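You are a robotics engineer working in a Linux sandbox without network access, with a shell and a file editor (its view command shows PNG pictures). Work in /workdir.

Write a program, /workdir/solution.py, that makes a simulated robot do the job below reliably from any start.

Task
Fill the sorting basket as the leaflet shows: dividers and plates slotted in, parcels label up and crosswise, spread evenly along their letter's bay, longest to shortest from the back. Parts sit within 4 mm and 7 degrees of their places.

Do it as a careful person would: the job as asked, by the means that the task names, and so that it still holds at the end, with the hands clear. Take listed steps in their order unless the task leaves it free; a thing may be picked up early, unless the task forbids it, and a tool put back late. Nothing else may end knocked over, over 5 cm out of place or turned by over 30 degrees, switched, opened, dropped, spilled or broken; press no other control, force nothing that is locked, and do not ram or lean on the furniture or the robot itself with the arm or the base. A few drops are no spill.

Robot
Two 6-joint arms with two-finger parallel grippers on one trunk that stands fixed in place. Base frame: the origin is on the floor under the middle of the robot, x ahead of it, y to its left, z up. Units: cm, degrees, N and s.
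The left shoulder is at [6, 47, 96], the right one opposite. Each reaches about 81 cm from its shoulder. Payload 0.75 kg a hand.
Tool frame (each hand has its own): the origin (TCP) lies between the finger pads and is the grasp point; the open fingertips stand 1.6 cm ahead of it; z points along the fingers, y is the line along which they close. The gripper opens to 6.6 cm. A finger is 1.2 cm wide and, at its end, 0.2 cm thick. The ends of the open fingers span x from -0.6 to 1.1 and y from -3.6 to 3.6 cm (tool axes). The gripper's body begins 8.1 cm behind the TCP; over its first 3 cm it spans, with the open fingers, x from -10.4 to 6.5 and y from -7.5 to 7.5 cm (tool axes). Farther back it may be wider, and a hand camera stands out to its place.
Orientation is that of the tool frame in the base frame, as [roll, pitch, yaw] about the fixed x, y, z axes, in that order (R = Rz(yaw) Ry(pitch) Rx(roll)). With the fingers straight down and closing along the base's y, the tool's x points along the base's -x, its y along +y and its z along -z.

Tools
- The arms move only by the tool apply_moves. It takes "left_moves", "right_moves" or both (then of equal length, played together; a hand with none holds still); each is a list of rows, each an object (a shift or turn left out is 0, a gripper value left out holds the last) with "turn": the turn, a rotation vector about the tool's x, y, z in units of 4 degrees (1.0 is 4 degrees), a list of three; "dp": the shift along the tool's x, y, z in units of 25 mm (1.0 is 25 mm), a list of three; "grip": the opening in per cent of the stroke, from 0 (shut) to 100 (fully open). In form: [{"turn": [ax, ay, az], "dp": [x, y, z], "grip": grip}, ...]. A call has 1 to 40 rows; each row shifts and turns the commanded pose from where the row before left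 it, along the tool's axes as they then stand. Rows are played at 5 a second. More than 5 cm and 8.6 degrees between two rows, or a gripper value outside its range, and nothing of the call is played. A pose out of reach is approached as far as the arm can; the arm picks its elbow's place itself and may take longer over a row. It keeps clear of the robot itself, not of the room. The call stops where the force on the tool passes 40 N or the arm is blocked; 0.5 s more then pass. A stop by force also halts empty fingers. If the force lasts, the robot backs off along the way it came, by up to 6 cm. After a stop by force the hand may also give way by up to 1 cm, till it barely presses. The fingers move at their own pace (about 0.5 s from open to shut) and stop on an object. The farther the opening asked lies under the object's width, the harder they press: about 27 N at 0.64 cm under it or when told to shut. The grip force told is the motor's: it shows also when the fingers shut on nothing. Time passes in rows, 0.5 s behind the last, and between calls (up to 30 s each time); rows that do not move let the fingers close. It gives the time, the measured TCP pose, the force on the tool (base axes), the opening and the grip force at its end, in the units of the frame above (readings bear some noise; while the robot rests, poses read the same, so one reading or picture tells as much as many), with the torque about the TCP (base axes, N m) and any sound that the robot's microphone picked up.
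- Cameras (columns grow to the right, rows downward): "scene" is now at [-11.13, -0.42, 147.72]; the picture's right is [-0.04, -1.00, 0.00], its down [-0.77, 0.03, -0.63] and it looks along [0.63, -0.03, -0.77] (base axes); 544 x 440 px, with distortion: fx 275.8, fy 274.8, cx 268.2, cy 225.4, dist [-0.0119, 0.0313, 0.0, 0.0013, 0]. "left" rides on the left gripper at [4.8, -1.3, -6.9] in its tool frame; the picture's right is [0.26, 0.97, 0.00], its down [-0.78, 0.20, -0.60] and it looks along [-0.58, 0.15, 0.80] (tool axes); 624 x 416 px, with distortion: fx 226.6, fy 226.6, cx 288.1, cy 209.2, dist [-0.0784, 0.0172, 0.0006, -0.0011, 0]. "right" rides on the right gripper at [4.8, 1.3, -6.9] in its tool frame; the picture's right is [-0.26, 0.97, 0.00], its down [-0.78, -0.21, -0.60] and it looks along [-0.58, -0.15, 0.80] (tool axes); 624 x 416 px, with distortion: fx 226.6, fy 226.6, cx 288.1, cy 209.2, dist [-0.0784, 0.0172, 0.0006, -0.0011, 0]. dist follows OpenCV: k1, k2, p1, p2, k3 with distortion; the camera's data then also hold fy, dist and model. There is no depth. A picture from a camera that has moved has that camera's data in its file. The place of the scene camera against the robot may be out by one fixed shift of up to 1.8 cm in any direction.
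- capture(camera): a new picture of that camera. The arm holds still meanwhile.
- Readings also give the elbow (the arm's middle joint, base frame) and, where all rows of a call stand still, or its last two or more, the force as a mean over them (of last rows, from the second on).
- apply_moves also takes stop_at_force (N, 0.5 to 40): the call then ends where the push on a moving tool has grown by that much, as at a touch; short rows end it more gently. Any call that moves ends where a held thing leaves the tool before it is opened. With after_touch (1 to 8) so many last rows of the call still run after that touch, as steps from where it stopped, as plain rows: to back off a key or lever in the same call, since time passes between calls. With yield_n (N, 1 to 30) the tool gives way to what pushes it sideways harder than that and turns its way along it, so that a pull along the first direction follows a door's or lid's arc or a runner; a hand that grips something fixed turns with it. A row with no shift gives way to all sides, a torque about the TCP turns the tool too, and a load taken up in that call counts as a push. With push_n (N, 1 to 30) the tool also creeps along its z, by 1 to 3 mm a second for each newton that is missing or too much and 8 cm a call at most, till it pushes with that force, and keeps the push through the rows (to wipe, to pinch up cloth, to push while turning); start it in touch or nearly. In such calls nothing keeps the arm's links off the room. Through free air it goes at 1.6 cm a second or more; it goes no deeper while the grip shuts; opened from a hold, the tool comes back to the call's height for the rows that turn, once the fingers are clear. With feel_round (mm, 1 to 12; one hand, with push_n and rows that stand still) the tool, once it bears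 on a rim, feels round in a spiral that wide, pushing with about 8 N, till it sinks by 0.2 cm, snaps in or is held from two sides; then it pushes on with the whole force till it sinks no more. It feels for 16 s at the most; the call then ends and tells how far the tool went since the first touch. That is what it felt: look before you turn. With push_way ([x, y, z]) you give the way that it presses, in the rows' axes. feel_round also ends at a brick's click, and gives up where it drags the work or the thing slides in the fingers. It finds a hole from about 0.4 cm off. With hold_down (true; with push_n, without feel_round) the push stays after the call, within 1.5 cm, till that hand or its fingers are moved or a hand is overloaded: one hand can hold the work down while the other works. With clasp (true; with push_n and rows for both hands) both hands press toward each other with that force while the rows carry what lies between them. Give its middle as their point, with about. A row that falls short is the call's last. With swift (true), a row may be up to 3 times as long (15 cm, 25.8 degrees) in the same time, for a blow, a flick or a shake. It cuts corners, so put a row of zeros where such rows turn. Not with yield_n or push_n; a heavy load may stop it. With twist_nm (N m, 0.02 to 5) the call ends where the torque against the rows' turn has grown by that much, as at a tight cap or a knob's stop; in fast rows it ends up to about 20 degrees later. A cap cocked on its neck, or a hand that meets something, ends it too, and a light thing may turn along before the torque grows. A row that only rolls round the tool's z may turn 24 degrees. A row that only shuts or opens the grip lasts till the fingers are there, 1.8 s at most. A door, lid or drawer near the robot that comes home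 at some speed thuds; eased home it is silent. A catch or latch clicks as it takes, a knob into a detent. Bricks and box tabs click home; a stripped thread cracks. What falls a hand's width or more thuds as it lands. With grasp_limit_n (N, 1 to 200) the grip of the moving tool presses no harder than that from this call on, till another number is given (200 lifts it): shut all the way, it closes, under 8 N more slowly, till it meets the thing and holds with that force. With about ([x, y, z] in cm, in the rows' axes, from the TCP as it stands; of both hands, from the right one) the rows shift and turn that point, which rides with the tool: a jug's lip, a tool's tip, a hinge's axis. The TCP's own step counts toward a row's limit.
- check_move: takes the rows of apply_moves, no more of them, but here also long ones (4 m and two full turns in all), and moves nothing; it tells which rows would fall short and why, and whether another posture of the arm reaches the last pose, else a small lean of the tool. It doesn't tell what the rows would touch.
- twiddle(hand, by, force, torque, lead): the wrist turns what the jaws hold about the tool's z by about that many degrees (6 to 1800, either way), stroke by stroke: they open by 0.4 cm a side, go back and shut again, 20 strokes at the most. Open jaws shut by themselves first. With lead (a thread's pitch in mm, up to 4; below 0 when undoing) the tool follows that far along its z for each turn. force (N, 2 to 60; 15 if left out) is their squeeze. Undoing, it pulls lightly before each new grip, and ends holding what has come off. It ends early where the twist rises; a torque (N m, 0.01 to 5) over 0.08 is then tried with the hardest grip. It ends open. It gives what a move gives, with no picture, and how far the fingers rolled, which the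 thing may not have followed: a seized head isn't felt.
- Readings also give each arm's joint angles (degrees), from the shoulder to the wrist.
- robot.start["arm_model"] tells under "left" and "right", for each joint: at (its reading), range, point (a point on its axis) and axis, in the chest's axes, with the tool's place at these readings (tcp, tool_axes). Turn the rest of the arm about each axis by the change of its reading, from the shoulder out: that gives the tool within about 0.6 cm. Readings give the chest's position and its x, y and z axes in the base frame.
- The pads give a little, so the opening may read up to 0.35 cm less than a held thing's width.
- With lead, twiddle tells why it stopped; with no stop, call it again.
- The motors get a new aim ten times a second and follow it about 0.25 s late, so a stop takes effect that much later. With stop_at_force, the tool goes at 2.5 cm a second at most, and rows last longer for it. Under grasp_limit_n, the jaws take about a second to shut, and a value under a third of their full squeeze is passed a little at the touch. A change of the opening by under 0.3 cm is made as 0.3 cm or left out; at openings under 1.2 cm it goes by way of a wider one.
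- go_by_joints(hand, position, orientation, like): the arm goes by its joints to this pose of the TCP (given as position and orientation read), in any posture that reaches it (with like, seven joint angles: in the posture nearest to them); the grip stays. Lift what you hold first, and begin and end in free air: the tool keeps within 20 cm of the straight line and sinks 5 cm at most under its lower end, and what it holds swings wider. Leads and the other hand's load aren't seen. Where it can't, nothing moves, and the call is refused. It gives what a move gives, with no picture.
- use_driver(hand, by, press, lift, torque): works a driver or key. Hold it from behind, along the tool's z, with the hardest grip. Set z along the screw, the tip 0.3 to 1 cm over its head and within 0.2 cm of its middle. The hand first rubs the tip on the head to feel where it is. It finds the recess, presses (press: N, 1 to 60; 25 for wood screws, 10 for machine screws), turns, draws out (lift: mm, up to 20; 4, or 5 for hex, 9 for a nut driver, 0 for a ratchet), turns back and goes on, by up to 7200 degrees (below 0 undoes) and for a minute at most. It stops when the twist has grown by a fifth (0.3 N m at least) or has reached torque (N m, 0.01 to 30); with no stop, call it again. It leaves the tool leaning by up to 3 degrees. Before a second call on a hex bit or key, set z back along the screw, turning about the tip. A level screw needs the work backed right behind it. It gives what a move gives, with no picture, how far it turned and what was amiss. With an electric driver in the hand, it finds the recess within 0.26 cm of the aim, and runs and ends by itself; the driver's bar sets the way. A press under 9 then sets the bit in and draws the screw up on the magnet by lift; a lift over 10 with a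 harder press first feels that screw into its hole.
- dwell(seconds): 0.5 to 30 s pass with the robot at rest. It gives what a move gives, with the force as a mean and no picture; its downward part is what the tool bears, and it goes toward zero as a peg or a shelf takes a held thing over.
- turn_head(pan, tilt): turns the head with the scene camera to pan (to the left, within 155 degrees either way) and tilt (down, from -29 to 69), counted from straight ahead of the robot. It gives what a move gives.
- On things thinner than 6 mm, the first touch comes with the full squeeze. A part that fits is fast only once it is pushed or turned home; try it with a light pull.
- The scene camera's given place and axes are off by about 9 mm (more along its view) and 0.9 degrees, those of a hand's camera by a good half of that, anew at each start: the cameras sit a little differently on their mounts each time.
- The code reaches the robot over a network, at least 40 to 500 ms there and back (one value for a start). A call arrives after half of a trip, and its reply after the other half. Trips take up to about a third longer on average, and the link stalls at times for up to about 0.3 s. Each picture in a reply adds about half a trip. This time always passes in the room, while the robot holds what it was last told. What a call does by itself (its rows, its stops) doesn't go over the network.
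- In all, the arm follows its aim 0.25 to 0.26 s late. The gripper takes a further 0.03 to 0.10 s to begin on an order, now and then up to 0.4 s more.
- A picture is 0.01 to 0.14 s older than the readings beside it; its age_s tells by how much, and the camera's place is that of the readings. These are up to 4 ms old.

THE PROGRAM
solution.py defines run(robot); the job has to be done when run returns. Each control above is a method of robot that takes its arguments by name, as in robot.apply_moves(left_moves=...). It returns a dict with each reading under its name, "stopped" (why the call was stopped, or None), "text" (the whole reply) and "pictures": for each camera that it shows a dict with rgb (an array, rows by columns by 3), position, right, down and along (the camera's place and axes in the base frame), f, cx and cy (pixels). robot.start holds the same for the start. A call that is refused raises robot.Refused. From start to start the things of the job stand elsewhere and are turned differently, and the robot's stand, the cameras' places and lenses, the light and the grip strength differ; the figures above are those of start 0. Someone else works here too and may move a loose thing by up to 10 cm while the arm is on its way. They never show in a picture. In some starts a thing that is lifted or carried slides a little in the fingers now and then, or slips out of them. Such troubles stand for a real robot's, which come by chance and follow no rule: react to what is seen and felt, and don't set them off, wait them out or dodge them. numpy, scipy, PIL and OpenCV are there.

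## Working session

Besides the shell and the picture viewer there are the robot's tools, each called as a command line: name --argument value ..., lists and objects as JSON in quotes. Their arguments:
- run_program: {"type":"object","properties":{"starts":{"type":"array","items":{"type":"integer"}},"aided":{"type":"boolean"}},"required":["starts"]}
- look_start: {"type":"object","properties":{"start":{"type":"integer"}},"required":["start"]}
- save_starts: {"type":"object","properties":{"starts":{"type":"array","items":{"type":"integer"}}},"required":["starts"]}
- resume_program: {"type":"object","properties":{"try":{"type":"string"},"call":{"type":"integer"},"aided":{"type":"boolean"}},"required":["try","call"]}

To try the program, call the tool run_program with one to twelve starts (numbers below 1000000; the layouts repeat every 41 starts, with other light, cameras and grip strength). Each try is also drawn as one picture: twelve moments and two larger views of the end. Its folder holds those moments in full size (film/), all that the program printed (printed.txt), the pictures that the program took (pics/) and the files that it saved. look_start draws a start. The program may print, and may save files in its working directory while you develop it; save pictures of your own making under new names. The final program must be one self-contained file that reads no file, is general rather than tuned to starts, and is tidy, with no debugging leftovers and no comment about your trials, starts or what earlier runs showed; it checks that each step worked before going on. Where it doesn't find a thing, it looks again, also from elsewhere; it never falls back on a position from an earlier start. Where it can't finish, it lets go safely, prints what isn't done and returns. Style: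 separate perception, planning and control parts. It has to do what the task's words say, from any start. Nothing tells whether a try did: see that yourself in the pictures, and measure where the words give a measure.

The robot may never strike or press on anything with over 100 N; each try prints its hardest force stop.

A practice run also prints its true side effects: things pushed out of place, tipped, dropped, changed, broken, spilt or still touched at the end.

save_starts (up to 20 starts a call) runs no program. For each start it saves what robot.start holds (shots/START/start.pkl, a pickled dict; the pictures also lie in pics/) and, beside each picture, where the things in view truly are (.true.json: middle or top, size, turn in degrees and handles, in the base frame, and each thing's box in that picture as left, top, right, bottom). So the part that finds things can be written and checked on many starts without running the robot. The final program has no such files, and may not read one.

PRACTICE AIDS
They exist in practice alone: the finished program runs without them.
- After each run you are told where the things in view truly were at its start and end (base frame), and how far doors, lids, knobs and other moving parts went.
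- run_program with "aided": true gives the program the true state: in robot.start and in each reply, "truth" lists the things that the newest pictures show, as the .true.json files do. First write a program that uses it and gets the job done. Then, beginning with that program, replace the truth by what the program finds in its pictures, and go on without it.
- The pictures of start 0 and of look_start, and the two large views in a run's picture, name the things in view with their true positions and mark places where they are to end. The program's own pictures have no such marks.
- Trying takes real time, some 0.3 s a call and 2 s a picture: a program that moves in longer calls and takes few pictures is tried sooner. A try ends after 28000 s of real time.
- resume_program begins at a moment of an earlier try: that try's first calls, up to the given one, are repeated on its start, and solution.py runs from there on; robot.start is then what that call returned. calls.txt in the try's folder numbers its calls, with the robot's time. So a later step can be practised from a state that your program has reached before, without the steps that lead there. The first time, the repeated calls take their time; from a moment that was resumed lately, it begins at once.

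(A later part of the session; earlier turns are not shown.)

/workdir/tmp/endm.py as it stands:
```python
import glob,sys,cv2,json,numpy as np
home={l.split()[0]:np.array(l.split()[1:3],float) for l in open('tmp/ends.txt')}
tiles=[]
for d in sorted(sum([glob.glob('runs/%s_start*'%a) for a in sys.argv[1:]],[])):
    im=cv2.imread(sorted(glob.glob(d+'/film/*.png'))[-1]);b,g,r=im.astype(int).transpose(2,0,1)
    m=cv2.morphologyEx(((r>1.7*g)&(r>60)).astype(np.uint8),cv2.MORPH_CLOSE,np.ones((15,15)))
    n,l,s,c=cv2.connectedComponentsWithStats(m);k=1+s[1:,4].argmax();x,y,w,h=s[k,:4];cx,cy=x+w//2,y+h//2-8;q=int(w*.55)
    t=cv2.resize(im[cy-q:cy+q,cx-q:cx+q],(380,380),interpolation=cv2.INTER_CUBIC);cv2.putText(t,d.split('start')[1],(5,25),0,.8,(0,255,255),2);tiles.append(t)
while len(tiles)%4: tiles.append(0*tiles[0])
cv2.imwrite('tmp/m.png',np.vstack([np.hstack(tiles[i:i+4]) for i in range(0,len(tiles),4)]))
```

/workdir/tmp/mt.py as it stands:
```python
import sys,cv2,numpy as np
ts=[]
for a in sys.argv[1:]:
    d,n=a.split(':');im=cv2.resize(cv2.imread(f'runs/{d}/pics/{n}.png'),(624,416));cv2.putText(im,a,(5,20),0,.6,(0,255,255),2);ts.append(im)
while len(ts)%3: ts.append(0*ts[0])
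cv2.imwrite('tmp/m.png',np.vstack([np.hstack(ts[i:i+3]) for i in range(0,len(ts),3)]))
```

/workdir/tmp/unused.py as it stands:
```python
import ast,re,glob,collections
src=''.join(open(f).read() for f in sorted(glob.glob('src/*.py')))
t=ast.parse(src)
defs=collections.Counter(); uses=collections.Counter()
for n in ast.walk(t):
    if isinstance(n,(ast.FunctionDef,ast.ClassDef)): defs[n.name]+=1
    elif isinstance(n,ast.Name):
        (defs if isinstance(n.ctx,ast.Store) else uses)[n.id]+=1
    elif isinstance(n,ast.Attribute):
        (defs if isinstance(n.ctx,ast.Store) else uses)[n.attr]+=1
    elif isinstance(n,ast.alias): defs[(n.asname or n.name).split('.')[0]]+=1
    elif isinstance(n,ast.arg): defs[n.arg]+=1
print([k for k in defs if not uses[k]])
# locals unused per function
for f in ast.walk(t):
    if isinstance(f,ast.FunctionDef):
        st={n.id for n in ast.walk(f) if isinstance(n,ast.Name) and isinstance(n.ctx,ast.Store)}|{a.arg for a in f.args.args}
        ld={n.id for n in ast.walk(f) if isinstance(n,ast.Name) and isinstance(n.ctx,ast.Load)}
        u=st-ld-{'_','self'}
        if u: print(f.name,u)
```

run_program --starts '[161,5]' --aided true

```text
start 161: the program ran to its end; ended at 552 s after 254 calls; force stops 1, the hardest at 44 N; side effects: none; picture: runs/057_start161/film.png
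truly, at the start (base frame, cm): basket divider middle [55.0, -30.0, 79.7], turned -90.0 degrees; basket divider middle [55.0, -35.2, 79.7], turned -90.0 degrees; blue letter plate middle [60.0, -21.5, 78.5], turned -90.0 degrees; green letter plate middle [69.0, -21.5, 78.5], turned -90.0 degrees; yellow letter plate middle [64.5, -21.5, 78.5], turned -90.0 degrees; thick parcel middle [59.0, 43.5, 77.8], turned -84.0 degrees; flat parcel middle [50.5, -22.0, 76.7], turned -98.0 degrees; roll parcel middle [41.5, 32.5, 77.0], turned -78.0 degrees; tiny parcel middle [68.0, 32.0, 76.7], turned -100.0 degrees; long parcel middle [41.5, 43.5, 77.3], turned -95.0 degrees; short parcel middle [59.2, 32.8, 77.1], turned -86.0 degrees; slim parcel middle [50.9, 41.8, 76.8], turned -128.0 degrees; wide parcel middle [41.5, -22.0, 77.1], turned -83.0 degrees; square parcel middle [50.3, 33.5, 77.4], turned -94.0 degrees; stubby parcel middle [70.4, 42.2, 77.2], turned 20.0 degrees; sorting basket middle [56.2, 6.0, 82.2], turned -90.0 degrees
truly, at the end (base frame, cm): basket divider middle [43.3, 9.8, 80.1], turned -90.0 degrees; basket divider middle [43.1, -1.5, 80.1], turned -90.0 degrees; green letter plate middle [69.0, -21.5, 78.5], turned -90.0 degrees; yellow letter plate middle [64.5, -21.5, 78.5], turned -90.0 degrees; thick parcel middle [59.0, 43.5, 77.8], turned -84.0 degrees; flat parcel middle [50.5, -22.0, 76.7], turned -98.0 degrees; roll parcel middle [41.5, 32.5, 77.0], turned -78.0 degrees; tiny parcel middle [68.0, 32.0, 76.7], turned -100.0 degrees; long parcel middle [41.5, 43.5, 77.3], turned -95.0 degrees; short parcel middle [59.2, 32.8, 77.1], turned -86.0 degrees; slim parcel middle [50.9, 41.8, 76.8], turned -128.0 degrees; wide parcel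 middle [41.5, -22.0, 77.1], turned -83.0 degrees; square parcel middle [50.3, 33.5, 77.4], turned -94.0 degrees; stubby parcel middle [70.4, 42.2, 77.2], turned 20.0 degrees; sorting basket middle [43.2, 4.1, 82.2], turned -90.0 degrees; parcel kit board middle [55.0, 6.0, 76.9], turned -90.0 degrees
truly, parts that move: right drawer of the table slides from 0 (shut) to 310 (open) mm: 0 at the start, 0 to 0 on the way, 0 at the end; left drawer of the table slides from 0 (shut) to 310 (open) mm: 0 at the start, 0 to 0 on the way, 0 at the end
trouble: a move was stopped: stopped in row 9 (left hand): the force on the tool passed its limit at 44 N (the readings are from after the stop); the commanded pose is now the measured one

start 5: the program ran to its end; ended at 477 s after 241 calls; force stops 0; side effects: none; picture: runs/057_start5/film.png
truly, at the start (base frame, cm): basket divider middle [50.0, -40.0, 79.7], turned -90.0 degrees; basket divider middle [50.0, -45.2, 79.7], turned -90.0 degrees; blue letter plate middle [55.0, -31.5, 78.5], turned -90.0 degrees; green letter plate middle [64.0, -31.5, 78.5], turned -90.0 degrees; yellow letter plate middle [59.5, -31.5, 78.5], turned -90.0 degrees; thick parcel middle [52.8, 36.2, 77.8], turned 81.0 degrees; flat parcel middle [45.5, -32.0, 76.7], turned -98.0 degrees; roll parcel middle [37.3, 23.7, 77.0], turned -130.0 degrees; tiny parcel middle [63.0, 22.0, 76.7], turned -100.0 degrees; long parcel middle [36.5, 33.5, 77.3], turned -95.0 degrees; short parcel middle [54.2, 22.8, 77.1], turned -86.0 degrees; slim parcel middle [43.4, 33.9, 76.8], turned 16.0 degrees; wide parcel middle [36.5, -32.0, 77.1], turned -83.0 degrees; square parcel middle [45.3, 23.5, 77.4], turned -94.0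 degrees; stubby parcel middle [63.9, 31.1, 77.2], turned -145.0 degrees; sorting basket middle [51.2, -4.0, 82.2], turned -90.0 degrees
truly, at the end (base frame, cm): basket divider middle [40.7, 2.9, 80.1], turned -90.0 degrees; basket divider middle [40.6, -8.4, 80.1], turned -90.0 degrees; blue letter plate middle [55.0, -31.5, 78.5], turned -90.0 degrees; green letter plate middle [64.0, -31.5, 78.5], turned -90.0 degrees; yellow letter plate middle [59.5, -31.5, 78.5], turned -90.0 degrees; thick parcel middle [52.8, 36.2, 77.8], turned 81.0 degrees; flat parcel middle [45.5, -32.0, 76.7], turned -98.0 degrees; roll parcel middle [37.3, 23.7, 77.0], turned -130.0 degrees; tiny parcel middle [63.0, 22.0, 76.7], turned -100.0 degrees; long parcel middle [36.5, 33.5, 77.3], turned -95.0 degrees; short parcel middle [54.2, 22.8, 77.1], turned -86.0 degrees; slim parcel middle [43.4, 33.9, 76.8], turned 16.0 degrees; wide parcel middle [36.5, -32.0, 77.1], turned -83.0 degrees; square parcel middle [45.3, 23.5, 77.4], turned -94.0 degrees; stubby parcel middle [63.9, 31.1, 77.2], turned -145.0 degrees; sorting basket middle [40.5, -2.8, 82.2], turned -90.0 degrees
truly, parts that move: right drawer of the table slides from 0 (shut) to 310 (open) mm: 0 at the start, 0 to 0 on the way, 0 at the end; left drawer of the table slides from 0 (shut) to 310 (open) mm: 0 at the start, 0 to 0 on the way, 0 at the end
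trouble: the left divider does not go in
```

```bash
cd /workdir; cut -c1-170 runs/057_start161/log.txt | sed -n 20,90p; grep -B1 go_by runs/057_start161/calls.txt; for h in left right; do grep -A1 -E "^[0-9]+ " runs/057_start161/trace.txt | grep -B1 -E "  $h cmd \[ +[0-9]\.[0-9 ] -2" | grep -v "^--" | paste - - | sed -E "s/\{.*$h cmd/ $h cmd/; s/J \[.*//" | cut -c1-170; done
```

```text
 put left axis y pad [-0.03  0.    1.81] lean 10 tip 0 at [43.6  16.31 80.1 ]
  v46 grip unseen truth-est [ 7.34 -0.89 -0.11] yaw -0 tilt 1 (est tilt 0)
  tilt 0
  v47 grip unseen truth-est [ 7.55 -0.92  1.41] yaw -0 tilt 11 (est tilt 0)
    sinks 1 True [-0.04 -0.04  0.01] F [-1.1  0.3  2.3] w 0.3
  STOP 147 stopped in row 9 (left hand): the force on the tool passed its limit at 44 N (the readings are from after the stop); the commanded pose is now the measured one
  EXC Trouble('a move was stopped: stopped in row 9 (left hand): the force on the tool passed its limit at 44 N (the readings are from after the stop); the commanded pose
  TROUBLE t=343 real 336 call 147 v48 NoneType: None

  RELOCATE t=348 real 342 call 151 v48
 put left axis y pad [-0.03  0.    1.81] lean 10 tip 0 at [43.69 16.26 80.1 ]
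  v50 offer moved 8.22 26 truth-est [-0.06 -0.11  0.08] yaw -0 tilt 26 (est tilt 26)
  v51 grip unseen truth-est [ 0.04 -0.11 -0.02] yaw -0 tilt 26 (est tilt 26)
 put left axis y pad [-7.45  0.    1.77] lean 36 tip 0 at [43.72 16.26 80.1 ]
  v52 offer moved 0.20 0 truth-est [ 0.04 -0.02 -0.1 ] yaw 0 tilt 0 (est tilt 1)
  v53 grip unseen truth-est [ 0.04 -0.02 -0.2 ] yaw 0 tilt 0 (est tilt 1)
  tilt 0
  v54 grip unseen truth-est [ 0.05 -0.15  0.1 ] yaw -0 tilt 1 (est tilt 0)
    sinks 1 True [ 0.11  0.04 -0.03] F [ 0.8 -1.1  0.3] w 0.3
    sinks 1 True [0.14 0.07 0.28] F [ 1.4 -1.5  6.1] w 0.3
  seated [ 0.09  0.09  0.05 -0.12  0.1   0.  ] left
  v55 RESULT left divider +0 [-0. -0.  0.  0.] truth-est [ 0.2  -0.07 -0.  ] yaw -0 tilt 0 (est tilt 0)
right divider t=407 real 406 call 179 v56
 pick right axis y pad [-6.   0.   1.9] lean 30 tip 0 at [ 54.7  -35.75  79.7 ]
  v56 confirm moved 0.14 0 truth-est [-0.02 -0.07 -0.  ] yaw -0 tilt 0 (est tilt 0)
 put right axis y pad [-5.96  0.    1.97] lean 30 tip 0 at [42.5   5.25 80.1 ]
  v57 grip unseen truth-est [ 0.02 -0.23  0.11] yaw -0 tilt 0 (est tilt 0)
  tilt 0
  v58 grip unseen truth-est [ 0.05 -0.16  0.23] yaw -0 tilt 0 (est tilt 0)
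    sinks 1 True [-0.06  0.06 -0.04] F [-0.4  2.8  0.5] w 0.3
    sinks 1 True [-0.16  0.14  0.07] F [-0.7  2.4  6.1] w 0.3
  seated [-0.19  0.11 -0.17  0.08 -0.03  0.07] right
  v59 RESULT right divider +0 [-0.  0.  0.  0.] truth-est [-0.21 -0.04 -0.  ] yaw -0 tilt 0 (est tilt 0)
slide to [-13.01  -1.95] t=457 real 455 call 209 v60
    basket [0.07 0.06 0.06] [-12.93   5.28] -5.84
    basket [-0.03 -0.08 -0.05] [-12.96   5.19] -5.88
    both [0.02 0.2  0.6 ] at [-12.8   -1.32   0.11] lead [[-0.5, -0.4, -0.6], [-0.1, -0.8, -0.6]] [1.44, 1.44]
    both [-0.02 -0.02 -0.04] at [-12.93  -1.84   0.36] lead [[-0.4, -0.5, -0.6], [-0.2, -0.9, -0.6]] [1.44, 1.41]
  RELOCATE t=496 real 497 call 234 v66
Traceback (most recent call last):
  File "solution.py", line 3258, in run
    try: experiment(J,S)
         ~~~~~~~~~~^^^^^
  File "solution.py", line 3271, in experiment
    LIMIT[0]=1500;J.run()
                  ~~~~~^^
  File "solution.py", line 3070, in run
    self.fill()
    ~~~~~~~~~^^
  File "solution.py", line 3053, in fill
    self.bring(part)
    ~~~~~~~~~~^^^^^^
  File "solution.py", line 3268, in stop
    if p.kind!='divider': raise TimeoutError('dividers done')
                          ^^^^^^^^^^^^^^^^^^^^^^^^^^^^^^^^^^^
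TimeoutError: dividers done

end t=551 real 536 call 253 v74 drags 0
149 345.9 s apply_moves
150 346.7 s go_by_joints
--
157 373.0 s apply_moves
158 373.8 s go_by_joints
2 8.2 cal  left cmd [  2.2 -21.3 106.9  -0.   93.2   2.1] read-cmd [ 0.5  1.1 -0.2 -0.1  0.5  0.5] lag [ 0.2  -0.2   0.12] F [ 3.2 -0.8  2.1] 
20 61.7 cal  left cmd [  2.  -21.5 107.1  -3.8  93.9   3.4] read-cmd [ 0.6  1.1 -0.1 -0.1 -0.2  0.5] lag [ 0.4  -0.25  0.17] F [ 3.  -0.2  0.4] 
59 151.3 survey  left cmd [  3.  -21.6 107.1  -3.4  93.7   3.7] read-cmd [ 0.2  0.8  0.3 -0.1 -0.3  0.4] lag [ 0.29 -0.05  0.12] F [2.6 0.2 0.7] 
89 221.3 relocate  left cmd [  3.  -21.5 107.1  -3.7  93.7   3.7] read-cmd [ 0.5  1.1 -0.1 -0.1  0.2  0.5] lag [ 0.33 -0.18  0.2 ] F [ 1.7 -0.3 -0.5] 
100 249.0 relocate  left cmd [  3.  -21.5 106.9  -3.5  93.7   3.7] read-cmd [ 0.5  0.9 -0.2 -0.3  0.3  0.4] lag [ 0.29 -0.09  0.34] F [ 2.8 -0.9  1.3] 
152 353.6 relocate  left cmd [  3.  -21.5 107.   -3.7  93.7   3.7] read-cmd [ 0.1  0.7  0.3 -0.1 -0.2 -0.1] lag [ 0.24 -0.01  0.13] F [3.1 0.5 0. ] 
180 412.0 result left divider  left cmd [  3.1 -21.3 106.9  -3.7  93.3   3.8] read-cmd [ 0.   1.1 -0.3  0.1  0.4 -0. ] lag [ 0.3  -0.05  0.21] F [ 2.2 -0.6  0.6] 
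236 504.2 relocate  left cmd [  3.2 -21.4 107.1  -3.4  93.6   3.9] read-cmd [ 0.4  0.9 -0.2 -0.2  0.1  0.5] lag [ 0.34 -0.13  0.18] F [ 2.4 -0.1 -0.6] 
247 535.2 relocate  left cmd [  3.1 -21.4 107.1  -3.3  93.5   4.2] read-cmd [ 0.1  0.7 -0.1 -0.  -0.1 -0.2] lag [ 0.33 -0.09  0.17] F [ 2.8 -1.1  1. ] 
1 3.9 cal  right cmd [  2.2 -21.3 106.9  -0.   93.2   2.1] read-cmd [ 0.1  1.1  0.1 -0.1  0.3  0.1] lag [ 0.19  0.04 -0.07] F [ 2.5 -0.8  3.2] 
46 130.2 survey  right cmd [  3.1 -21.7 107.1  -0.1  92.4   3.3] read-cmd [ 0.2  1.2  0.3 -0.2 -0.7 -0.6] lag [ 0.41 -0.01 -0.04] F [2.  0.5 0.6] 
90 225.7 relocate  right cmd [  3.1 -21.7 107.   -0.1  92.5   3. ] read-cmd [-0.1  1.4 -0.1 -0.1 -0.3 -0.2] lag [ 0.47 -0.07  0.11] F [2.5 0.  0.1] 
132 321.1 offer left divider  right cmd [  3.2 -21.6 106.9  -0.2  92.6   2.9] read-cmd [-0.   1.2  0.  -0.1 -0.2 -0. ] lag [ 0.39 -0.    0.18] F [ 2.6 -0.4  0.7] 
160 379.1 offer left divider  right cmd [  3.2 -21.7 107.   -0.2  92.6   2.9] read-cmd [-0.1  1.1 -0.1  0.4 -0.3  0.1] lag [0.44 0.16 0.28] F [ 2.6 -0.2  1.7] 
165 392.3 offer left divider  right cmd [  3.2 -21.7 107.3  -0.4  92.5   3. ] read-cmd [ 0.3  0.8  0.1 -0.  -0.2  0.4] lag [0.14 0.18 0.12] F [ 3.8 -0.4  1.4] 
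210 464.1 slide  right cmd [  3.1 -21.7 107.2  -0.1  92.2   3.1] read-cmd [ 0.3  0.6  0.4 -0.2 -0.5 -0.2] lag [0.22 0.08 0.01] F [2.4 0.1 0.4] 
235 500.2 relocate  right cmd [  3.1 -21.6 107.   -0.1  92.3   2.9] read-cmd [ 0.2  0.6  0.3 -0.  -0.2  0.4] lag [0.19 0.1  0.12] F [2.5 0.2 1.6] 
```

```bash
cd /workdir && cat src/*.py > solution.py && python3 -m py_compile solution.py && grep -n -E '.{121,}' solution.py; python3 tmp/unused.py; diff solution_049_clean.py solution.py; cp solution.py solution_058_clean.py; rm -rf src_058; cp -r src src_058; grep -n -i -E "open\(|pickle|truth|debug|\bstart [0-9]|trial" solution.py | grep -v "rig.open\|def open\|is_open"
```

```text
['__hash__', '__eq__', '__getitem__', '__post_init__', '_']
_other_ways {'openings'}
1144a1145,1150
> def is_backed(view, points, world):
>     """Whether a view shows these points against the table, for the floor is as grey as parcels and dividers are."""
>     rays = points - view.pose[:3, 3]
>     return world.on_table(points + (BOARD_TOP - points[..., 2:]) * rays / rays[..., 2:].clip(max=-1.0))
> 
> 
1154,1156c1160,1161
<         pixels, rays = view.project(levels), levels[1] - view.pose[:3, 3]
<         backed = world.on_table(levels[1] - heights[1] * rays / rays[..., 2:].clip(max=-1.0))
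<         weight = backed * sample(view.free, pixels).min(axis=0) * (25 / np.linalg.norm(rays, axis=-1)) ** 4
---
>         pixels, nearness = view.project(levels), 25 / np.linalg.norm(levels[1] - view.pose[:3, 3], axis=-1)
>         weight = is_backed(view, levels[1], world) * sample(view.free, pixels).min(axis=0) * nearness ** 4
1187,1192c1192,1199
< def slid_lengthwise(views, divider, pose):
<     """Slides an upright divider along its length until all its upper edge has its colour, for that shows edge-on."""
<     steps, (y, x) = np.arange(-12, 12.1, 0.25), grid((-0.5, 0, 0.5), np.linspace(-0.48, 0.48, 50))
<     edges = apply(pose @ shift(steps), np.column_stack([x, y, np.full(len(x), 0.45)]) * divider.size)
<     votes = voters(views, divider)(edges).reshape(len(views), len(steps), 3, -1).max(axis=2)
<     return pose @ shift(steps[np.argmax(np.minimum(votes, 0.4 * votes).sum(axis=(0, 2)) - 0.3 * abs(steps))])
---
> def slid_lengthwise(views, divider, pose, world):
>     """Slides an upright divider along its length until its colour runs all along its upper edge and no farther."""
>     steps, along = np.arange(-12, 12.1, 0.25), np.linspace(-0.59, 0.59, 60)
>     edges = apply(pose @ shift(steps), np.column_stack(grid(along, (-0.5, 0, 0.5), (0.45,))) * divider.size)
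>     votes = voters(views, divider)(edges) * [is_backed(view, edges, world) for view in views]
>     votes = votes.reshape(len(views), len(steps), len(along), -1).max(axis=3)
>     merits = np.where(abs(along) < 0.5, np.minimum(votes, 0.4 * votes), -0.4 * votes)
>     return pose @ shift(steps[np.argmax(merits.sum(axis=(0, 2)) - 0.3 * abs(steps))])
1317c1324
<                 slid = slid_lengthwise(bare.views, part, fit.pose)
---
>                 slid = slid_lengthwise(bare.views, part, fit.pose, world)
1373c1380
<     return best.pose if best.score > 0.5 and best.seen > 0.5 else None
---
>     return best.pose if best.score > 0.35 and best.seen > 0.5 else None
2104,2105c2111
<             arm.read(reply)
<             arm.command = arm.at_ease if reply["stopped"] else mine[-1]
---
>             arm.read(reply, mine[-1])
2113c2119
<     def __init__(self, robot, hand, calibration):
---
>     def __init__(self, robot, hand, calibration, adrift):
2114a2121
>         self.adrift = adrift  # the hands whose command is known only roughly; both arms share this set
2116c2123
<         self.reading = self.opening = self.force = None
---
>         self.reading = self.opening = self.force = self.command = None
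2118d2124
<         self.command = self.at_ease
2120c2126,2127
<     def read(self, reply):
---
>     def read(self, reply, command=None):
>         """Takes in the reply to a command. A stop shifts the commands of both arms to about where they stand."""
2122a2130,2141
>         self.command = self.at_ease if command is None or reply["stopped"] else command
>         if reply.get("stopped"):
>             self.adrift.update(HANDS)
> 
>     def _restate_command(self):
>         """Gives the robot the command outright, for rows are only steps and so carry any error in it along."""
>         pose, joints = tool_pose(self.hand, self.command), np.insert(self.command, 2, 0).tolist()
>         place, angles = pose[:3, 3].tolist(), Rotation.from_matrix(pose[:3, :3]).as_euler("xyz", degrees=True).tolist()
>         with contextlib.suppress(self.robot.Refused):
>             reply = self.robot.go_by_joints(hand=self.hand, position=place, orientation=angles, like=joints)
>             self.adrift.discard(self.hand)
>             self.read(reply, self.command)
2176a2196,2197
>             if self.hand in self.adrift:
>                 return self._restate_command()
2238c2259
<             self.read(reply)
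---
>             self.read(reply, self.command)
2241d2261
<             self.command = self.at_ease
2283,2284c2303,2304
<         self.calibration = Calibration(robot.start)
<         self.arms = {hand: Arm(robot, hand, self.calibration) for hand in HANDS}
---
>         self.calibration, adrift = Calibration(robot.start), set()
>         self.arms = {hand: Arm(robot, hand, self.calibration, adrift) for hand in HANDS}
```

run_program --starts '[202,125,129,131,174,134]'

```text
start 202: the program ran to its end; ended at 1597 s after 824 calls; force stops 0; side effects: none; picture: runs/058_start202/film.png
truly, at the start (base frame, cm): basket divider middle [55.0, -30.0, 79.7], turned -90.0 degrees; basket divider middle [55.0, -35.2, 79.7], turned -90.0 degrees; blue letter plate middle [60.0, -21.5, 78.5], turned -90.0 degrees; green letter plate middle [69.0, -21.5, 78.5], turned -90.0 degrees; yellow letter plate middle [64.5, -21.5, 78.5], turned -90.0 degrees; thick parcel middle [59.0, 43.5, 77.8], turned -84.0 degrees; flat parcel middle [50.5, -22.0, 76.7], turned -98.0 degrees; roll parcel middle [41.5, 32.5, 77.0], turned -78.0 degrees; tiny parcel middle [68.0, 32.0, 76.7], turned -100.0 degrees; long parcel middle [41.5, 43.5, 77.3], turned -95.0 degrees; short parcel middle [59.2, 32.8, 77.1], turned -86.0 degrees; slim parcel middle [50.9, 41.8, 76.8], turned -128.0 degrees; wide parcel middle [41.5, -22.0, 77.1], turned -83.0 degrees; square parcel middle [50.3, 33.5, 77.4], turned -94.0 degrees; stubby parcel middle [70.4, 42.2, 77.2], turned 20.0 degrees; sorting basket middle [56.2, 6.0, 82.2], turned -90.0 degrees
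truly, at the end (base frame, cm): basket divider middle [56.2, 11.5, 80.1], turned -90.0 degrees; basket divider middle [56.5, 0.3, 80.1], turned -90.0 degrees; blue letter plate middle [71.2, 17.2, 89.9], turned -90.0 degrees; green letter plate middle [71.3, 6.0, 89.9], turned -90.0 degrees; yellow letter plate middle [71.4, -5.1, 89.9], turned -90.0 degrees; thick parcel middle [65.1, 17.1, 78.2], turned -88.0 degrees; flat parcel middle [57.9, 17.0, 77.1], turned -89.0 degrees; roll parcel middle [52.0, 16.9, 77.4], turned -90.0 degrees; tiny parcel middle [46.7, 16.9, 77.1], turned -90.0 degrees; long parcel middle [64.1, 6.0, 77.7], turned -91.0 degrees; short parcel middle [56.3, 5.8, 77.5], turned -90.0 degrees; slim parcel middle [48.4, 5.7, 77.2], turned -89.0 degrees; wide parcel middle [64.4, -5.3, 77.5], turned -89.0 degrees; square parcel middle [56.5, -5.2, 77.8], turned -88.0 degrees; stubby parcel middle [48.5, -5.4, 77.6], turned -90.0 degrees
truly, parts that move: right drawer of the table slides from 0 (shut) to 310 (open) mm: 0 at the start, 0 to 0 on the way, 0 at the end; left drawer of the table slides from 0 (shut) to 310 (open) mm: 0 at the start, 0 to 0 on the way, 0 at the end
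The basket is filled as the leaflet shows.

start 125: the program ran to its end; ended at 1473 s after 768 calls; force stops 0; side effects: none; picture: runs/058_start125/film.png
truly, at the start (base frame, cm): basket divider middle [45.0, -30.0, 79.7], turned -90.0 degrees; basket divider middle [45.0, -35.2, 79.7], turned -90.0 degrees; blue letter plate middle [50.0, -21.5, 78.5], turned -90.0 degrees; green letter plate middle [59.0, -21.5, 78.5], turned -90.0 degrees; yellow letter plate middle [54.5, -21.5, 78.5], turned -90.0 degrees; thick parcel middle [47.8, 45.1, 77.8], turned 35.0 degrees; flat parcel middle [40.5, -22.0, 76.7], turned -98.0 degrees; roll parcel middle [33.4, 32.7, 77.0], turned -101.0 degrees; tiny parcel middle [56.6, 35.9, 76.7], turned -123.0 degrees; long parcel middle [31.5, 43.5, 77.3], turned -95.0 degrees; short parcel middle [49.2, 32.8, 77.1], turned -86.0 degrees; slim parcel middle [39.5, 42.7, 76.8], turned -89.0 degrees; wide parcel middle [31.5, -22.0, 77.1], turned -83.0 degrees; square parcel middle [40.3, 33.5, 77.4], turned -94.0 degrees; stubby parcel middle [58.2, 44.0, 77.2], turned -75.0 degrees; sorting basket middle [46.2, 6.0, 82.2], turned -90.0 degrees
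truly, at the end (base frame, cm): basket divider middle [46.0, 11.8, 80.1], turned -90.0 degrees; basket divider middle [46.0, 0.6, 80.1], turned -90.0 degrees; blue letter plate middle [61.3, 17.2, 89.8], turned -90.0 degrees; green letter plate middle [61.3, 6.0, 89.8], turned -90.0 degrees; yellow letter plate middle [61.2, -5.1, 89.8], turned -90.0 degrees; thick parcel middle [54.9, 17.3, 78.2], turned -88.0 degrees; flat parcel middle [47.8, 17.3, 77.1], turned -90.0 degrees; roll parcel middle [41.9, 17.2, 77.4], turned -90.0 degrees; long parcel middle [54.1, 6.2, 77.7], turned -90.0 degrees; short parcel middle [46.1, 6.0, 77.5], turned -90.0 degrees; slim parcel middle [38.1, 6.4, 77.2], turned -89.0 degrees; wide parcel middle [54.2, -5.2, 77.5], turned -90.0 degrees; square parcel middle [45.9, -5.0, 77.8], turned -89.0 degrees; stubby parcel middle [38.0, -5.1, 77.6], turned -90.0 degrees
truly, parts that move: right drawer of the table slides from 0 (shut) to 310 (open) mm: 0 at the start, 0 to 0 on the way, 0 at the end; left drawer of the table slides from 0 (shut) to 310 (open) mm: 0 at the start, 0 to 0 on the way, 0 at the end
trouble: a move was stopped: stopped in row 4 (right hand): the held thing left the tool; the commanded pose is now the measured one
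trouble: a move was stopped: stopped in row 6 (left hand): the held thing left the tool; the commanded pose is now the measured one
The basket is filled as the leaflet shows.

start 129: the program ran to its end; ended at 1460 s after 744 calls; force stops 0; side effects: none; picture: runs/058_start129/film.png
truly, at the start (base frame, cm): basket divider middle [50.0, -40.0, 79.7], turned -90.0 degrees; basket divider middle [50.0, -45.2, 79.7], turned -90.0 degrees; blue letter plate middle [55.0, -31.5, 78.5], turned -90.0 degrees; green letter plate middle [64.0, -31.5, 78.5], turned -90.0 degrees; yellow letter plate middle [59.5, -31.5, 78.5], turned -90.0 degrees; thick parcel middle [53.1, 35.7, 77.8], turned -73.0 degrees; flat parcel middle [45.5, -32.0, 76.7], turned -98.0 degrees; roll parcel middle [36.5, 22.5, 77.0], turned -78.0 degrees; tiny parcel middle [63.0, 22.0, 76.7], turned -100.0 degrees; long parcel middle [36.5, 33.5, 77.3], turned -95.0 degrees; short parcel middle [54.8, 24.2, 77.1], turned -72.0 degrees; slim parcel middle [45.7, 33.0, 76.8], turned 69.0 degrees; wide parcel middle [36.5, -32.0, 77.1], turned -83.0 degrees; square parcel middle [45.3, 23.5, 77.4], turned -94.0 degrees; stubby parcel middle [63.2, 34.0, 77.2], turned -75.0 degrees; sorting basket middle [51.2, -4.0, 82.2], turned -90.0 degrees
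truly, at the end (base frame, cm): basket divider middle [51.1, 1.5, 80.1], turned -90.0 degrees; basket divider middle [51.1, -9.6, 80.1], turned -90.0 degrees; blue letter plate middle [66.3, 7.0, 89.8], turned -90.0 degrees; green letter plate middle [66.3, -4.2, 89.8], turned -90.0 degrees; yellow letter plate middle [66.3, -15.4, 89.8], turned -90.0 degrees; thick parcel middle [59.9, 7.1, 78.2], turned -90.0 degrees; flat parcel middle [52.9, 7.1, 77.1], turned -88.0 degrees; roll parcel middle [46.9, 7.1, 77.4], turned -90.0 degrees; tiny parcel middle [41.7, 7.1, 77.1], turned -90.0 degrees; long parcel middle [58.9, -4.2, 77.7], turned -90.0 degrees; short parcel middle [51.1, -4.1, 77.5], turned -90.0 degrees; slim parcel middle [43.2, -4.0, 77.2], turned -91.0 degrees; wide parcel middle [59.1, -15.2, 77.5], turned -89.0 degrees; square parcel middle [50.9, -15.3, 77.8], turned -89.0 degrees; stubby parcel middle [43.0, -15.1, 77.6], turned -92.0 degrees
truly, parts that move: right drawer of the table slides from 0 (shut) to 310 (open) mm: 0 at the start, 0 to 0 on the way, 0 at the end; left drawer of the table slides from 0 (shut) to 310 (open) mm: 0 at the start, 0 to 0 on the way, 0 at the end
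trouble: a move was stopped: stopped in row 7 (right hand): the held thing left the tool; the commanded pose is now the measured one
trouble: a move was stopped: stopped in row 7 (left hand): the held thing left the tool; the commanded pose is now the measured one
trouble: a move was stopped: stopped in row 8 (right hand): the held thing left the tool; the commanded pose is now the measured one
The basket is filled as the leaflet shows.

start 131: the program ran to its end; ended at 1523 s after 717 calls; force stops 0; side effects: none; picture: runs/058_start131/film.png
truly, at the start (base frame, cm): basket divider middle [45.0, -35.0, 79.7], turned -90.0 degrees; basket divider middle [45.0, -40.2, 79.7], turned -90.0 degrees; blue letter plate middle [50.0, -26.5, 78.5], turned -90.0 degrees; green letter plate middle [59.0, -26.5, 78.5], turned -90.0 degrees; yellow letter plate middle [54.5, -26.5, 78.5], turned -90.0 degrees; thick parcel middle [49.0, 38.5, 77.8], turned -84.0 degrees; flat parcel middle [40.5, -27.0, 76.7], turned -98.0 degrees; roll parcel middle [31.5, 27.5, 77.0], turned -78.0 degrees; tiny parcel middle [56.9, 30.2, 76.7], turned -165.0 degrees; long parcel middle [31.5, 38.5, 77.3], turned -95.0 degrees; short parcel middle [49.2, 27.8, 77.1], turned -86.0 degrees; slim parcel middle [39.9, 36.4, 76.8], turned -107.0 degrees; wide parcel middle [31.5, -27.0, 77.1], turned -83.0 degrees; square parcel middle [40.3, 28.5, 77.4], turned -94.0 degrees; stubby parcel middle [58.2, 39.0, 77.2], turned -75.0 degrees; sorting basket middle [46.2, 1.0, 82.2], turned -90.0 degrees
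truly, at the end (base frame, cm): basket divider middle [46.2, 6.6, 80.1], turned -90.0 degrees; basket divider middle [46.5, -4.6, 80.1], turned -90.0 degrees; blue letter plate middle [61.3, 12.2, 89.8], turned -90.0 degrees; green letter plate middle [61.4, 1.1, 89.8], turned -90.0 degrees; yellow letter plate middle [61.5, -10.1, 89.8], turned -90.0 degrees; thick parcel middle [55.0, 12.2, 78.2], turned -90.0 degrees; flat parcel middle [47.9, 12.3, 77.1], turned -89.0 degrees; roll parcel middle [41.9, 12.1, 77.4], turned -90.0 degrees; tiny parcel middle [36.7, 12.2, 77.1], turned -91.0 degrees; long parcel middle [54.3, 1.1, 77.7], turned -90.0 degrees; short parcel middle [46.2, 1.0, 77.5], turned -89.0 degrees; slim parcel middle [38.3, 0.8, 77.2], turned -90.0 degrees; wide parcel middle [54.3, -10.3, 77.5], turned -90.0 degrees; square parcel middle [46.4, -10.3, 77.8], turned -90.0 degrees; stubby parcel middle [38.3, -10.1, 77.6], turned -90.0 degrees
truly, parts that move: right drawer of the table slides from 0 (shut) to 310 (open) mm: 0 at the start, 0 to 0 on the way, 0 at the end; left drawer of the table slides from 0 (shut) to 310 (open) mm: 0 at the start, 0 to 0 on the way, 0 at the end
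The basket is filled as the leaflet shows.

start 174: the program ran to its end; ended at 1753 s after 893 calls; force stops 0; side effects: none; picture: runs/058_start174/film.png
truly, at the start (base frame, cm): basket divider middle [55.0, -30.0, 79.7], turned -90.0 degrees; basket divider middle [55.0, -35.2, 79.7], turned -90.0 degrees; blue letter plate middle [60.0, -21.5, 78.5], turned -90.0 degrees; green letter plate middle [69.0, -21.5, 78.5], turned -90.0 degrees; yellow letter plate middle [64.5, -21.5, 78.5], turned -90.0 degrees; thick parcel middle [57.3, 43.8, 77.8], turned -103.0 degrees; flat parcel middle [50.5, -22.0, 76.7], turned -98.0 degrees; roll parcel middle [41.5, 32.5, 77.0], turned -78.0 degrees; tiny parcel middle [67.2, 33.7, 76.7], turned -101.0 degrees; long parcel middle [41.5, 43.5, 77.3], turned -95.0 degrees; short parcel middle [60.9, 33.4, 77.1], turned 68.0 degrees; slim parcel middle [50.2, 44.5, 76.8], turned -104.0 degrees; wide parcel middle [41.5, -22.0, 77.1], turned -83.0 degrees; square parcel middle [50.3, 33.5, 77.4], turned -94.0 degrees; stubby parcel middle [68.2, 44.0, 77.2], turned -75.0 degrees; sorting basket middle [56.2, 6.0, 82.2], turned -90.0 degrees
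truly, at the end (base frame, cm): basket divider middle [56.4, 11.5, 80.1], turned -91.0 degrees; basket divider middle [56.3, 0.3, 80.1], turned -91.0 degrees; blue letter plate middle [71.3, 17.0, 89.8], turned -90.0 degrees; green letter plate middle [71.2, 5.8, 89.8], turned -90.0 degrees; yellow letter plate middle [71.2, -5.4, 89.8], turned -90.0 degrees; thick parcel middle [64.8, 17.0, 78.2], turned -90.0 degrees; flat parcel middle [57.8, 17.1, 77.1], turned -90.0 degrees; roll parcel middle [52.0, 17.2, 77.4], turned -90.0 degrees; tiny parcel middle [46.6, 17.3, 77.1], turned -92.0 degrees; long parcel middle [63.9, 5.9, 77.7], turned -91.0 degrees; short parcel middle [56.3, 5.9, 77.5], turned -91.0 degrees; slim parcel middle [48.2, 6.0, 77.2], turned -92.0 degrees; wide parcel middle [64.1, -5.2, 77.5], turned -89.0 degrees; square parcel middle [56.0, -5.3, 77.8], turned -89.0 degrees; stubby parcel middle [47.8, -5.2, 77.6], turned -91.0 degrees
truly, parts that move: right drawer of the table slides from 0 (shut) to 310 (open) mm: 0 at the start, 0 to 0 on the way, 0 at the end; left drawer of the table slides from 0 (shut) to 310 (open) mm: 0 at the start, 0 to 0 on the way, 0 at the end
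The basket is filled as the leaflet shows.

start 134: the program ran to its end; ended at 1282 s after 695 calls; force stops 0; side effects: none; picture: runs/058_start134/film.png
truly, at the start (base frame, cm): basket divider middle [45.0, -40.0, 79.7], turned -90.0 degrees; basket divider middle [45.0, -45.2, 79.7], turned -90.0 degrees; blue letter plate middle [50.0, -31.5, 78.5], turned -90.0 degrees; green letter plate middle [59.0, -31.5, 78.5], turned -90.0 degrees; yellow letter plate middle [54.5, -31.5, 78.5], turned -90.0 degrees; thick parcel middle [50.9, 37.1, 77.8], turned 78.0 degrees; flat parcel middle [40.5, -32.0, 76.7], turned -98.0 degrees; roll parcel middle [33.3, 21.2, 77.0], turned -112.0 degrees; tiny parcel middle [54.7, 22.4, 76.7], turned -94.0 degrees; long parcel middle [31.5, 33.5, 77.3], turned -95.0 degrees; short parcel middle [49.7, 27.0, 77.1], turned -90.0 degrees; slim parcel middle [41.3, 32.6, 76.8], turned -61.0 degrees; wide parcel middle [31.5, -32.0, 77.1], turned -83.0 degrees; square parcel middle [40.3, 23.5, 77.4], turned -94.0 degrees; sorting basket middle [46.2, -4.0, 82.2], turned -90.0 degrees; parcel kit board middle [45.0, -4.0, 76.9], turned -90.0 degrees
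truly, at the end (base frame, cm): basket divider middle [46.3, 1.6, 80.1], turned -90.0 degrees; basket divider middle [46.2, -9.6, 80.1], turned -90.0 degrees; blue letter plate middle [61.3, 7.1, 89.8], turned -90.0 degrees; green letter plate middle [61.3, -4.1, 89.8], turned -90.0 degrees; yellow letter plate middle [61.2, -15.3, 89.8], turned -90.0 degrees; thick parcel middle [54.8, 7.2, 78.2], turned -88.0 degrees; flat parcel middle [47.9, 7.0, 77.1], turned -90.0 degrees; roll parcel middle [41.9, 7.0, 77.4], turned -90.0 degrees; tiny parcel middle [36.7, 7.1, 77.1], turned -90.0 degrees; long parcel middle [54.0, -4.0, 77.7], turned -90.0 degrees; short parcel middle [46.1, -4.0, 77.5], turned -90.0 degrees; slim parcel middle [38.2, -4.0, 77.2], turned -91.0 degrees; wide parcel middle [54.2, -15.2, 77.5], turned -90.0 degrees; square parcel middle [46.0, -15.3, 77.8], turned -89.0 degrees; stubby parcel middle [38.0, -15.1, 77.6], turned -89.0 degrees
truly, parts that move: right drawer of the table slides from 0 (shut) to 310 (open) mm: 0 at the start, 0 to 0 on the way, 0 at the end; left drawer of the table slides from 0 (shut) to 310 (open) mm: 0 at the start, 0 to 0 on the way, 0 at the end
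The basket is filled as the leaflet shows.
```

```bash
cd /workdir && cmp solution.py solution_058_clean.py && cat tmp/judge.py && tail -2 tmp/ends.txt && cp tmp/ends.txt tmp/ends_049.txt && ls runs/058_start125/pics/*.png | sed 's/.*\///' | sort -n | tail -12 | tr '\n' ' '; python3 tmp/endm.py 058
```

```text
"""errors of printed end truths: lines 'start bx by  x y yaw *15' in tmp/ends.txt"""
import numpy as np,sys
N='divL divR blue green yellow thick flat roll tiny long short slim wide square stubby'.split()
P=np.array([(0,5.57),(0,-5.57),(15.1,11.17),(15.1,0),(15.1,-11.17),(8.68,11.17),(1.68,11.17),(-4.3,11.17),(-9.48,11.17),(7.9,0),(-.03,0),(-7.9,0),(7.98,-11.17),(-.12,-11.17),(-8.03,-11.17)])
for l in open('tmp/ends.txt'):
    v=l.split()
    if sys.argv[1:] and v[0] not in sys.argv[1:]: continue
    home=np.array(v[1:3],float);T=np.array(v[3:],float).reshape(15,3)
    e=T[:,:2]-home-P;ab=np.linalg.norm(e,axis=1)
    # basket from the slotted parts: dividers give y, plates give x and y
    A=[[0,1,0]]*2+[[1,0,-P[i,1]] for i in (2,3,4)]+[[0,1,15.1]]*3
    s=np.linalg.lstsq(np.array(A,float),np.r_[e[:2,1],e[2:5,0],e[2:5,1]],rcond=None)[0]
    r=np.linalg.norm(e-s[:2]-s[2]*np.c_[-P[:,1],P[:,0]],axis=1)
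    print(v[0],'basket %.2f %.2f %.1f'%(s[0],s[1],np.degrees(s[2])),'| in basket %.2f %s'%(r.max(),N[r.argmax()]),'| against home %.2f %s'%(ab.max(),N[ab.argmax()]),'| turn',abs(T[:,2]+90).max())
154 41.2 1 41.2 6.7 -90 41.3 -4.6 -90 56.4 12.3 -90 56.3 1.1 -90 56.4 -10.1 -90 50.0 12.2 -88 42.9 12.2 -89 37.0 11.9 -90 31.7 12.3 -91 49.1 0.9 -90 41.2 0.9 -90 33.3 0.9 -90 49.2 -10.2 -89 41.1 -10.3 -89 33.0 -10.2 -90
168 61.2 1 61.4 6.5 -90 61.4 -4.7 -90 76.3 12.1 -90 76.3 0.9 -90 76.2 -10.3 -90 70.1 12.2 -89 63.0 12.2 -91 56.9 12.0 -90 51.7 12.3 -92 69.4 0.9 -89 61.2 1.1 -91 53.2 0.9 -90 69.1 -10.2 -90 61.3 -10.2 -90 53.1 -10.1 -91
787_left.png 788_right.png 799_scene.png 801_left.png 803_scene.png 805_left.png 807_left.png 809_left.png 811_left.png 813_left.png 815_left.png 817_left.png 
```

View /workdir/tmp/m.png

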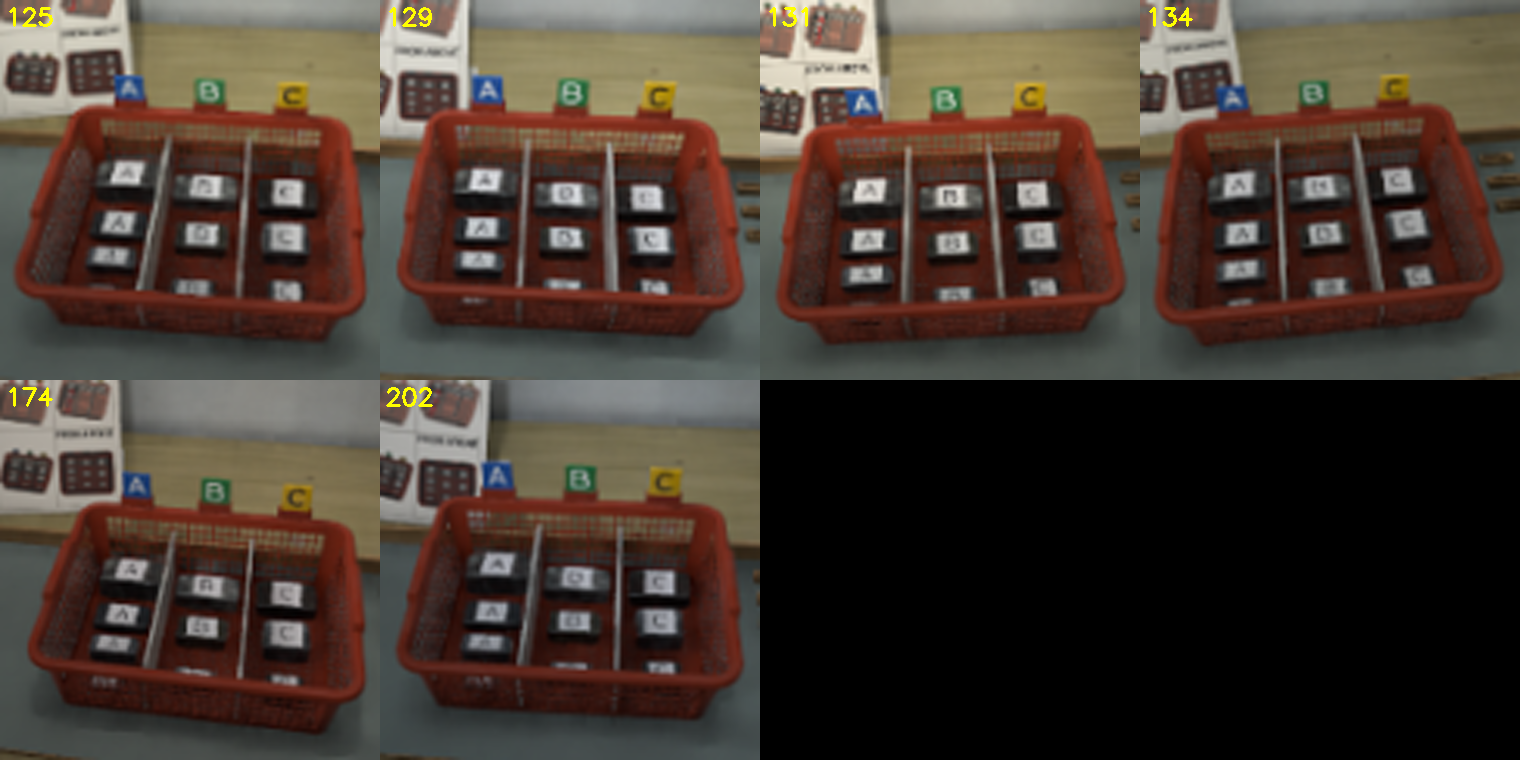

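```bash
cd /workdir && cat > tmp/ends.txt <<'E'
202 56.2 6 56.2 11.5 -90 56.5 0.3 -90 71.2 17.2 -90 71.3 6.0 -90 71.4 -5.1 -90 65.1 17.1 -88 57.9 17.0 -89 52.0 16.9 -90 46.7 16.9 -90 64.1 6.0 -91 56.3 5.8 -90 48.4 5.7 -89 64.4 -5.3 -89 56.5 -5.2 -88 48.5 -5.4 -90
125 46.2 6 46.0 11.8 -90 46.0 0.6 -90 61.3 17.2 -90 61.3 6.0 -90 61.2 -5.1 -90 54.9 17.3 -88 47.8 17.3 -90 41.9 17.2 -90 nan nan nan 54.1 6.2 -90 46.1 6.0 -90 38.1 6.4 -89 54.2 -5.2 -90 45.9 -5.0 -89 38.0 -5.1 -90
129 51.2 -4 51.1 1.5 -90 51.1 -9.6 -90 66.3 7.0 -90 66.3 -4.2 -90 66.3 -15.4 -90 59.9 7.1 -90 52.9 7.1 -88 46.9 7.1 -90 41.7 7.1 -90 58.9 -4.2 -90 51.1 -4.1 -90 43.2 -4.0 -91 59.1 -15.2 -89 50.9 -15.3 -89 43.0 -15.1 -92
131 46.2 1 46.2 6.6 -90 46.5 -4.6 -90 61.3 12.2 -90 61.4 1.1 -90 61.5 -10.1 -90 55.0 12.2 -90 47.9 12.3 -89 41.9 12.1 -90 36.7 12.2 -91 54.3 1.1 -90 46.2 1.0 -89 38.3 0.8 -90 54.3 -10.3 -90 46.4 -10.3 -90 38.3 -10.1 -90
174 56.2 6 56.4 11.5 -91 56.3 0.3 -91 71.3 17.0 -90 71.2 5.8 -90 71.2 -5.4 -90 64.8 17.0 -90 57.8 17.1 -90 52.0 17.2 -90 46.6 17.3 -92 63.9 5.9 -91 56.3 5.9 -91 48.2 6.0 -92 64.1 -5.2 -89 56.0 -5.3 -89 47.8 -5.2 -91
134 46.2 -4 46.3 1.6 -90 46.2 -9.6 -90 61.3 7.1 -90 61.3 -4.1 -90 61.2 -15.3 -90 54.8 7.2 -88 47.9 7.0 -90 41.9 7.0 -90 36.7 7.1 -90 54.0 -4.0 -90 46.1 -4.0 -90 38.2 -4.0 -91 54.2 -15.2 -90 46.0 -15.3 -89 38.0 -15.1 -89
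E
sed -i 's/r\.max()/np.nanmax(r)/; s/r\.argmax()/np.nanargmax(r)/; s/ab\.max()/np.nanmax(ab)/; s/ab\.argmax()/np.nanargmax(ab)/; s/abs(T\[:,2\]+90)\.max()/np.nanmax(abs(T[:,2]+90))/' tmp/judge.py; python3 tmp/judge.py; python3 tmp/mt.py 058_start125:805_left 058_start125:807_left 058_start125:809_left 058_start125:811_left 058_start125:813_left 058_start125:817_left
```

```text
202 basket -0.00 -0.10 0.5 | in basket 0.33 square | against home 0.42 square | turn 2.0
125 basket -0.03 0.17 -0.5 | in basket 0.24 slim | against home 0.45 slim | turn 2.0
129 basket -0.00 -0.09 -0.3 | in basket 0.21 long | against home 0.28 long | turn 2.0
131 basket 0.10 -0.02 0.4 | in basket 0.18 square | against home 0.35 square | turn 1.0
174 basket -0.07 -0.11 -0.3 | in basket 0.24 stubby | against home 0.37 stubby | turn 2.0
134 basket -0.03 -0.01 -0.3 | in basket 0.19 roll | against home 0.18 stubby | turn 2.0
```

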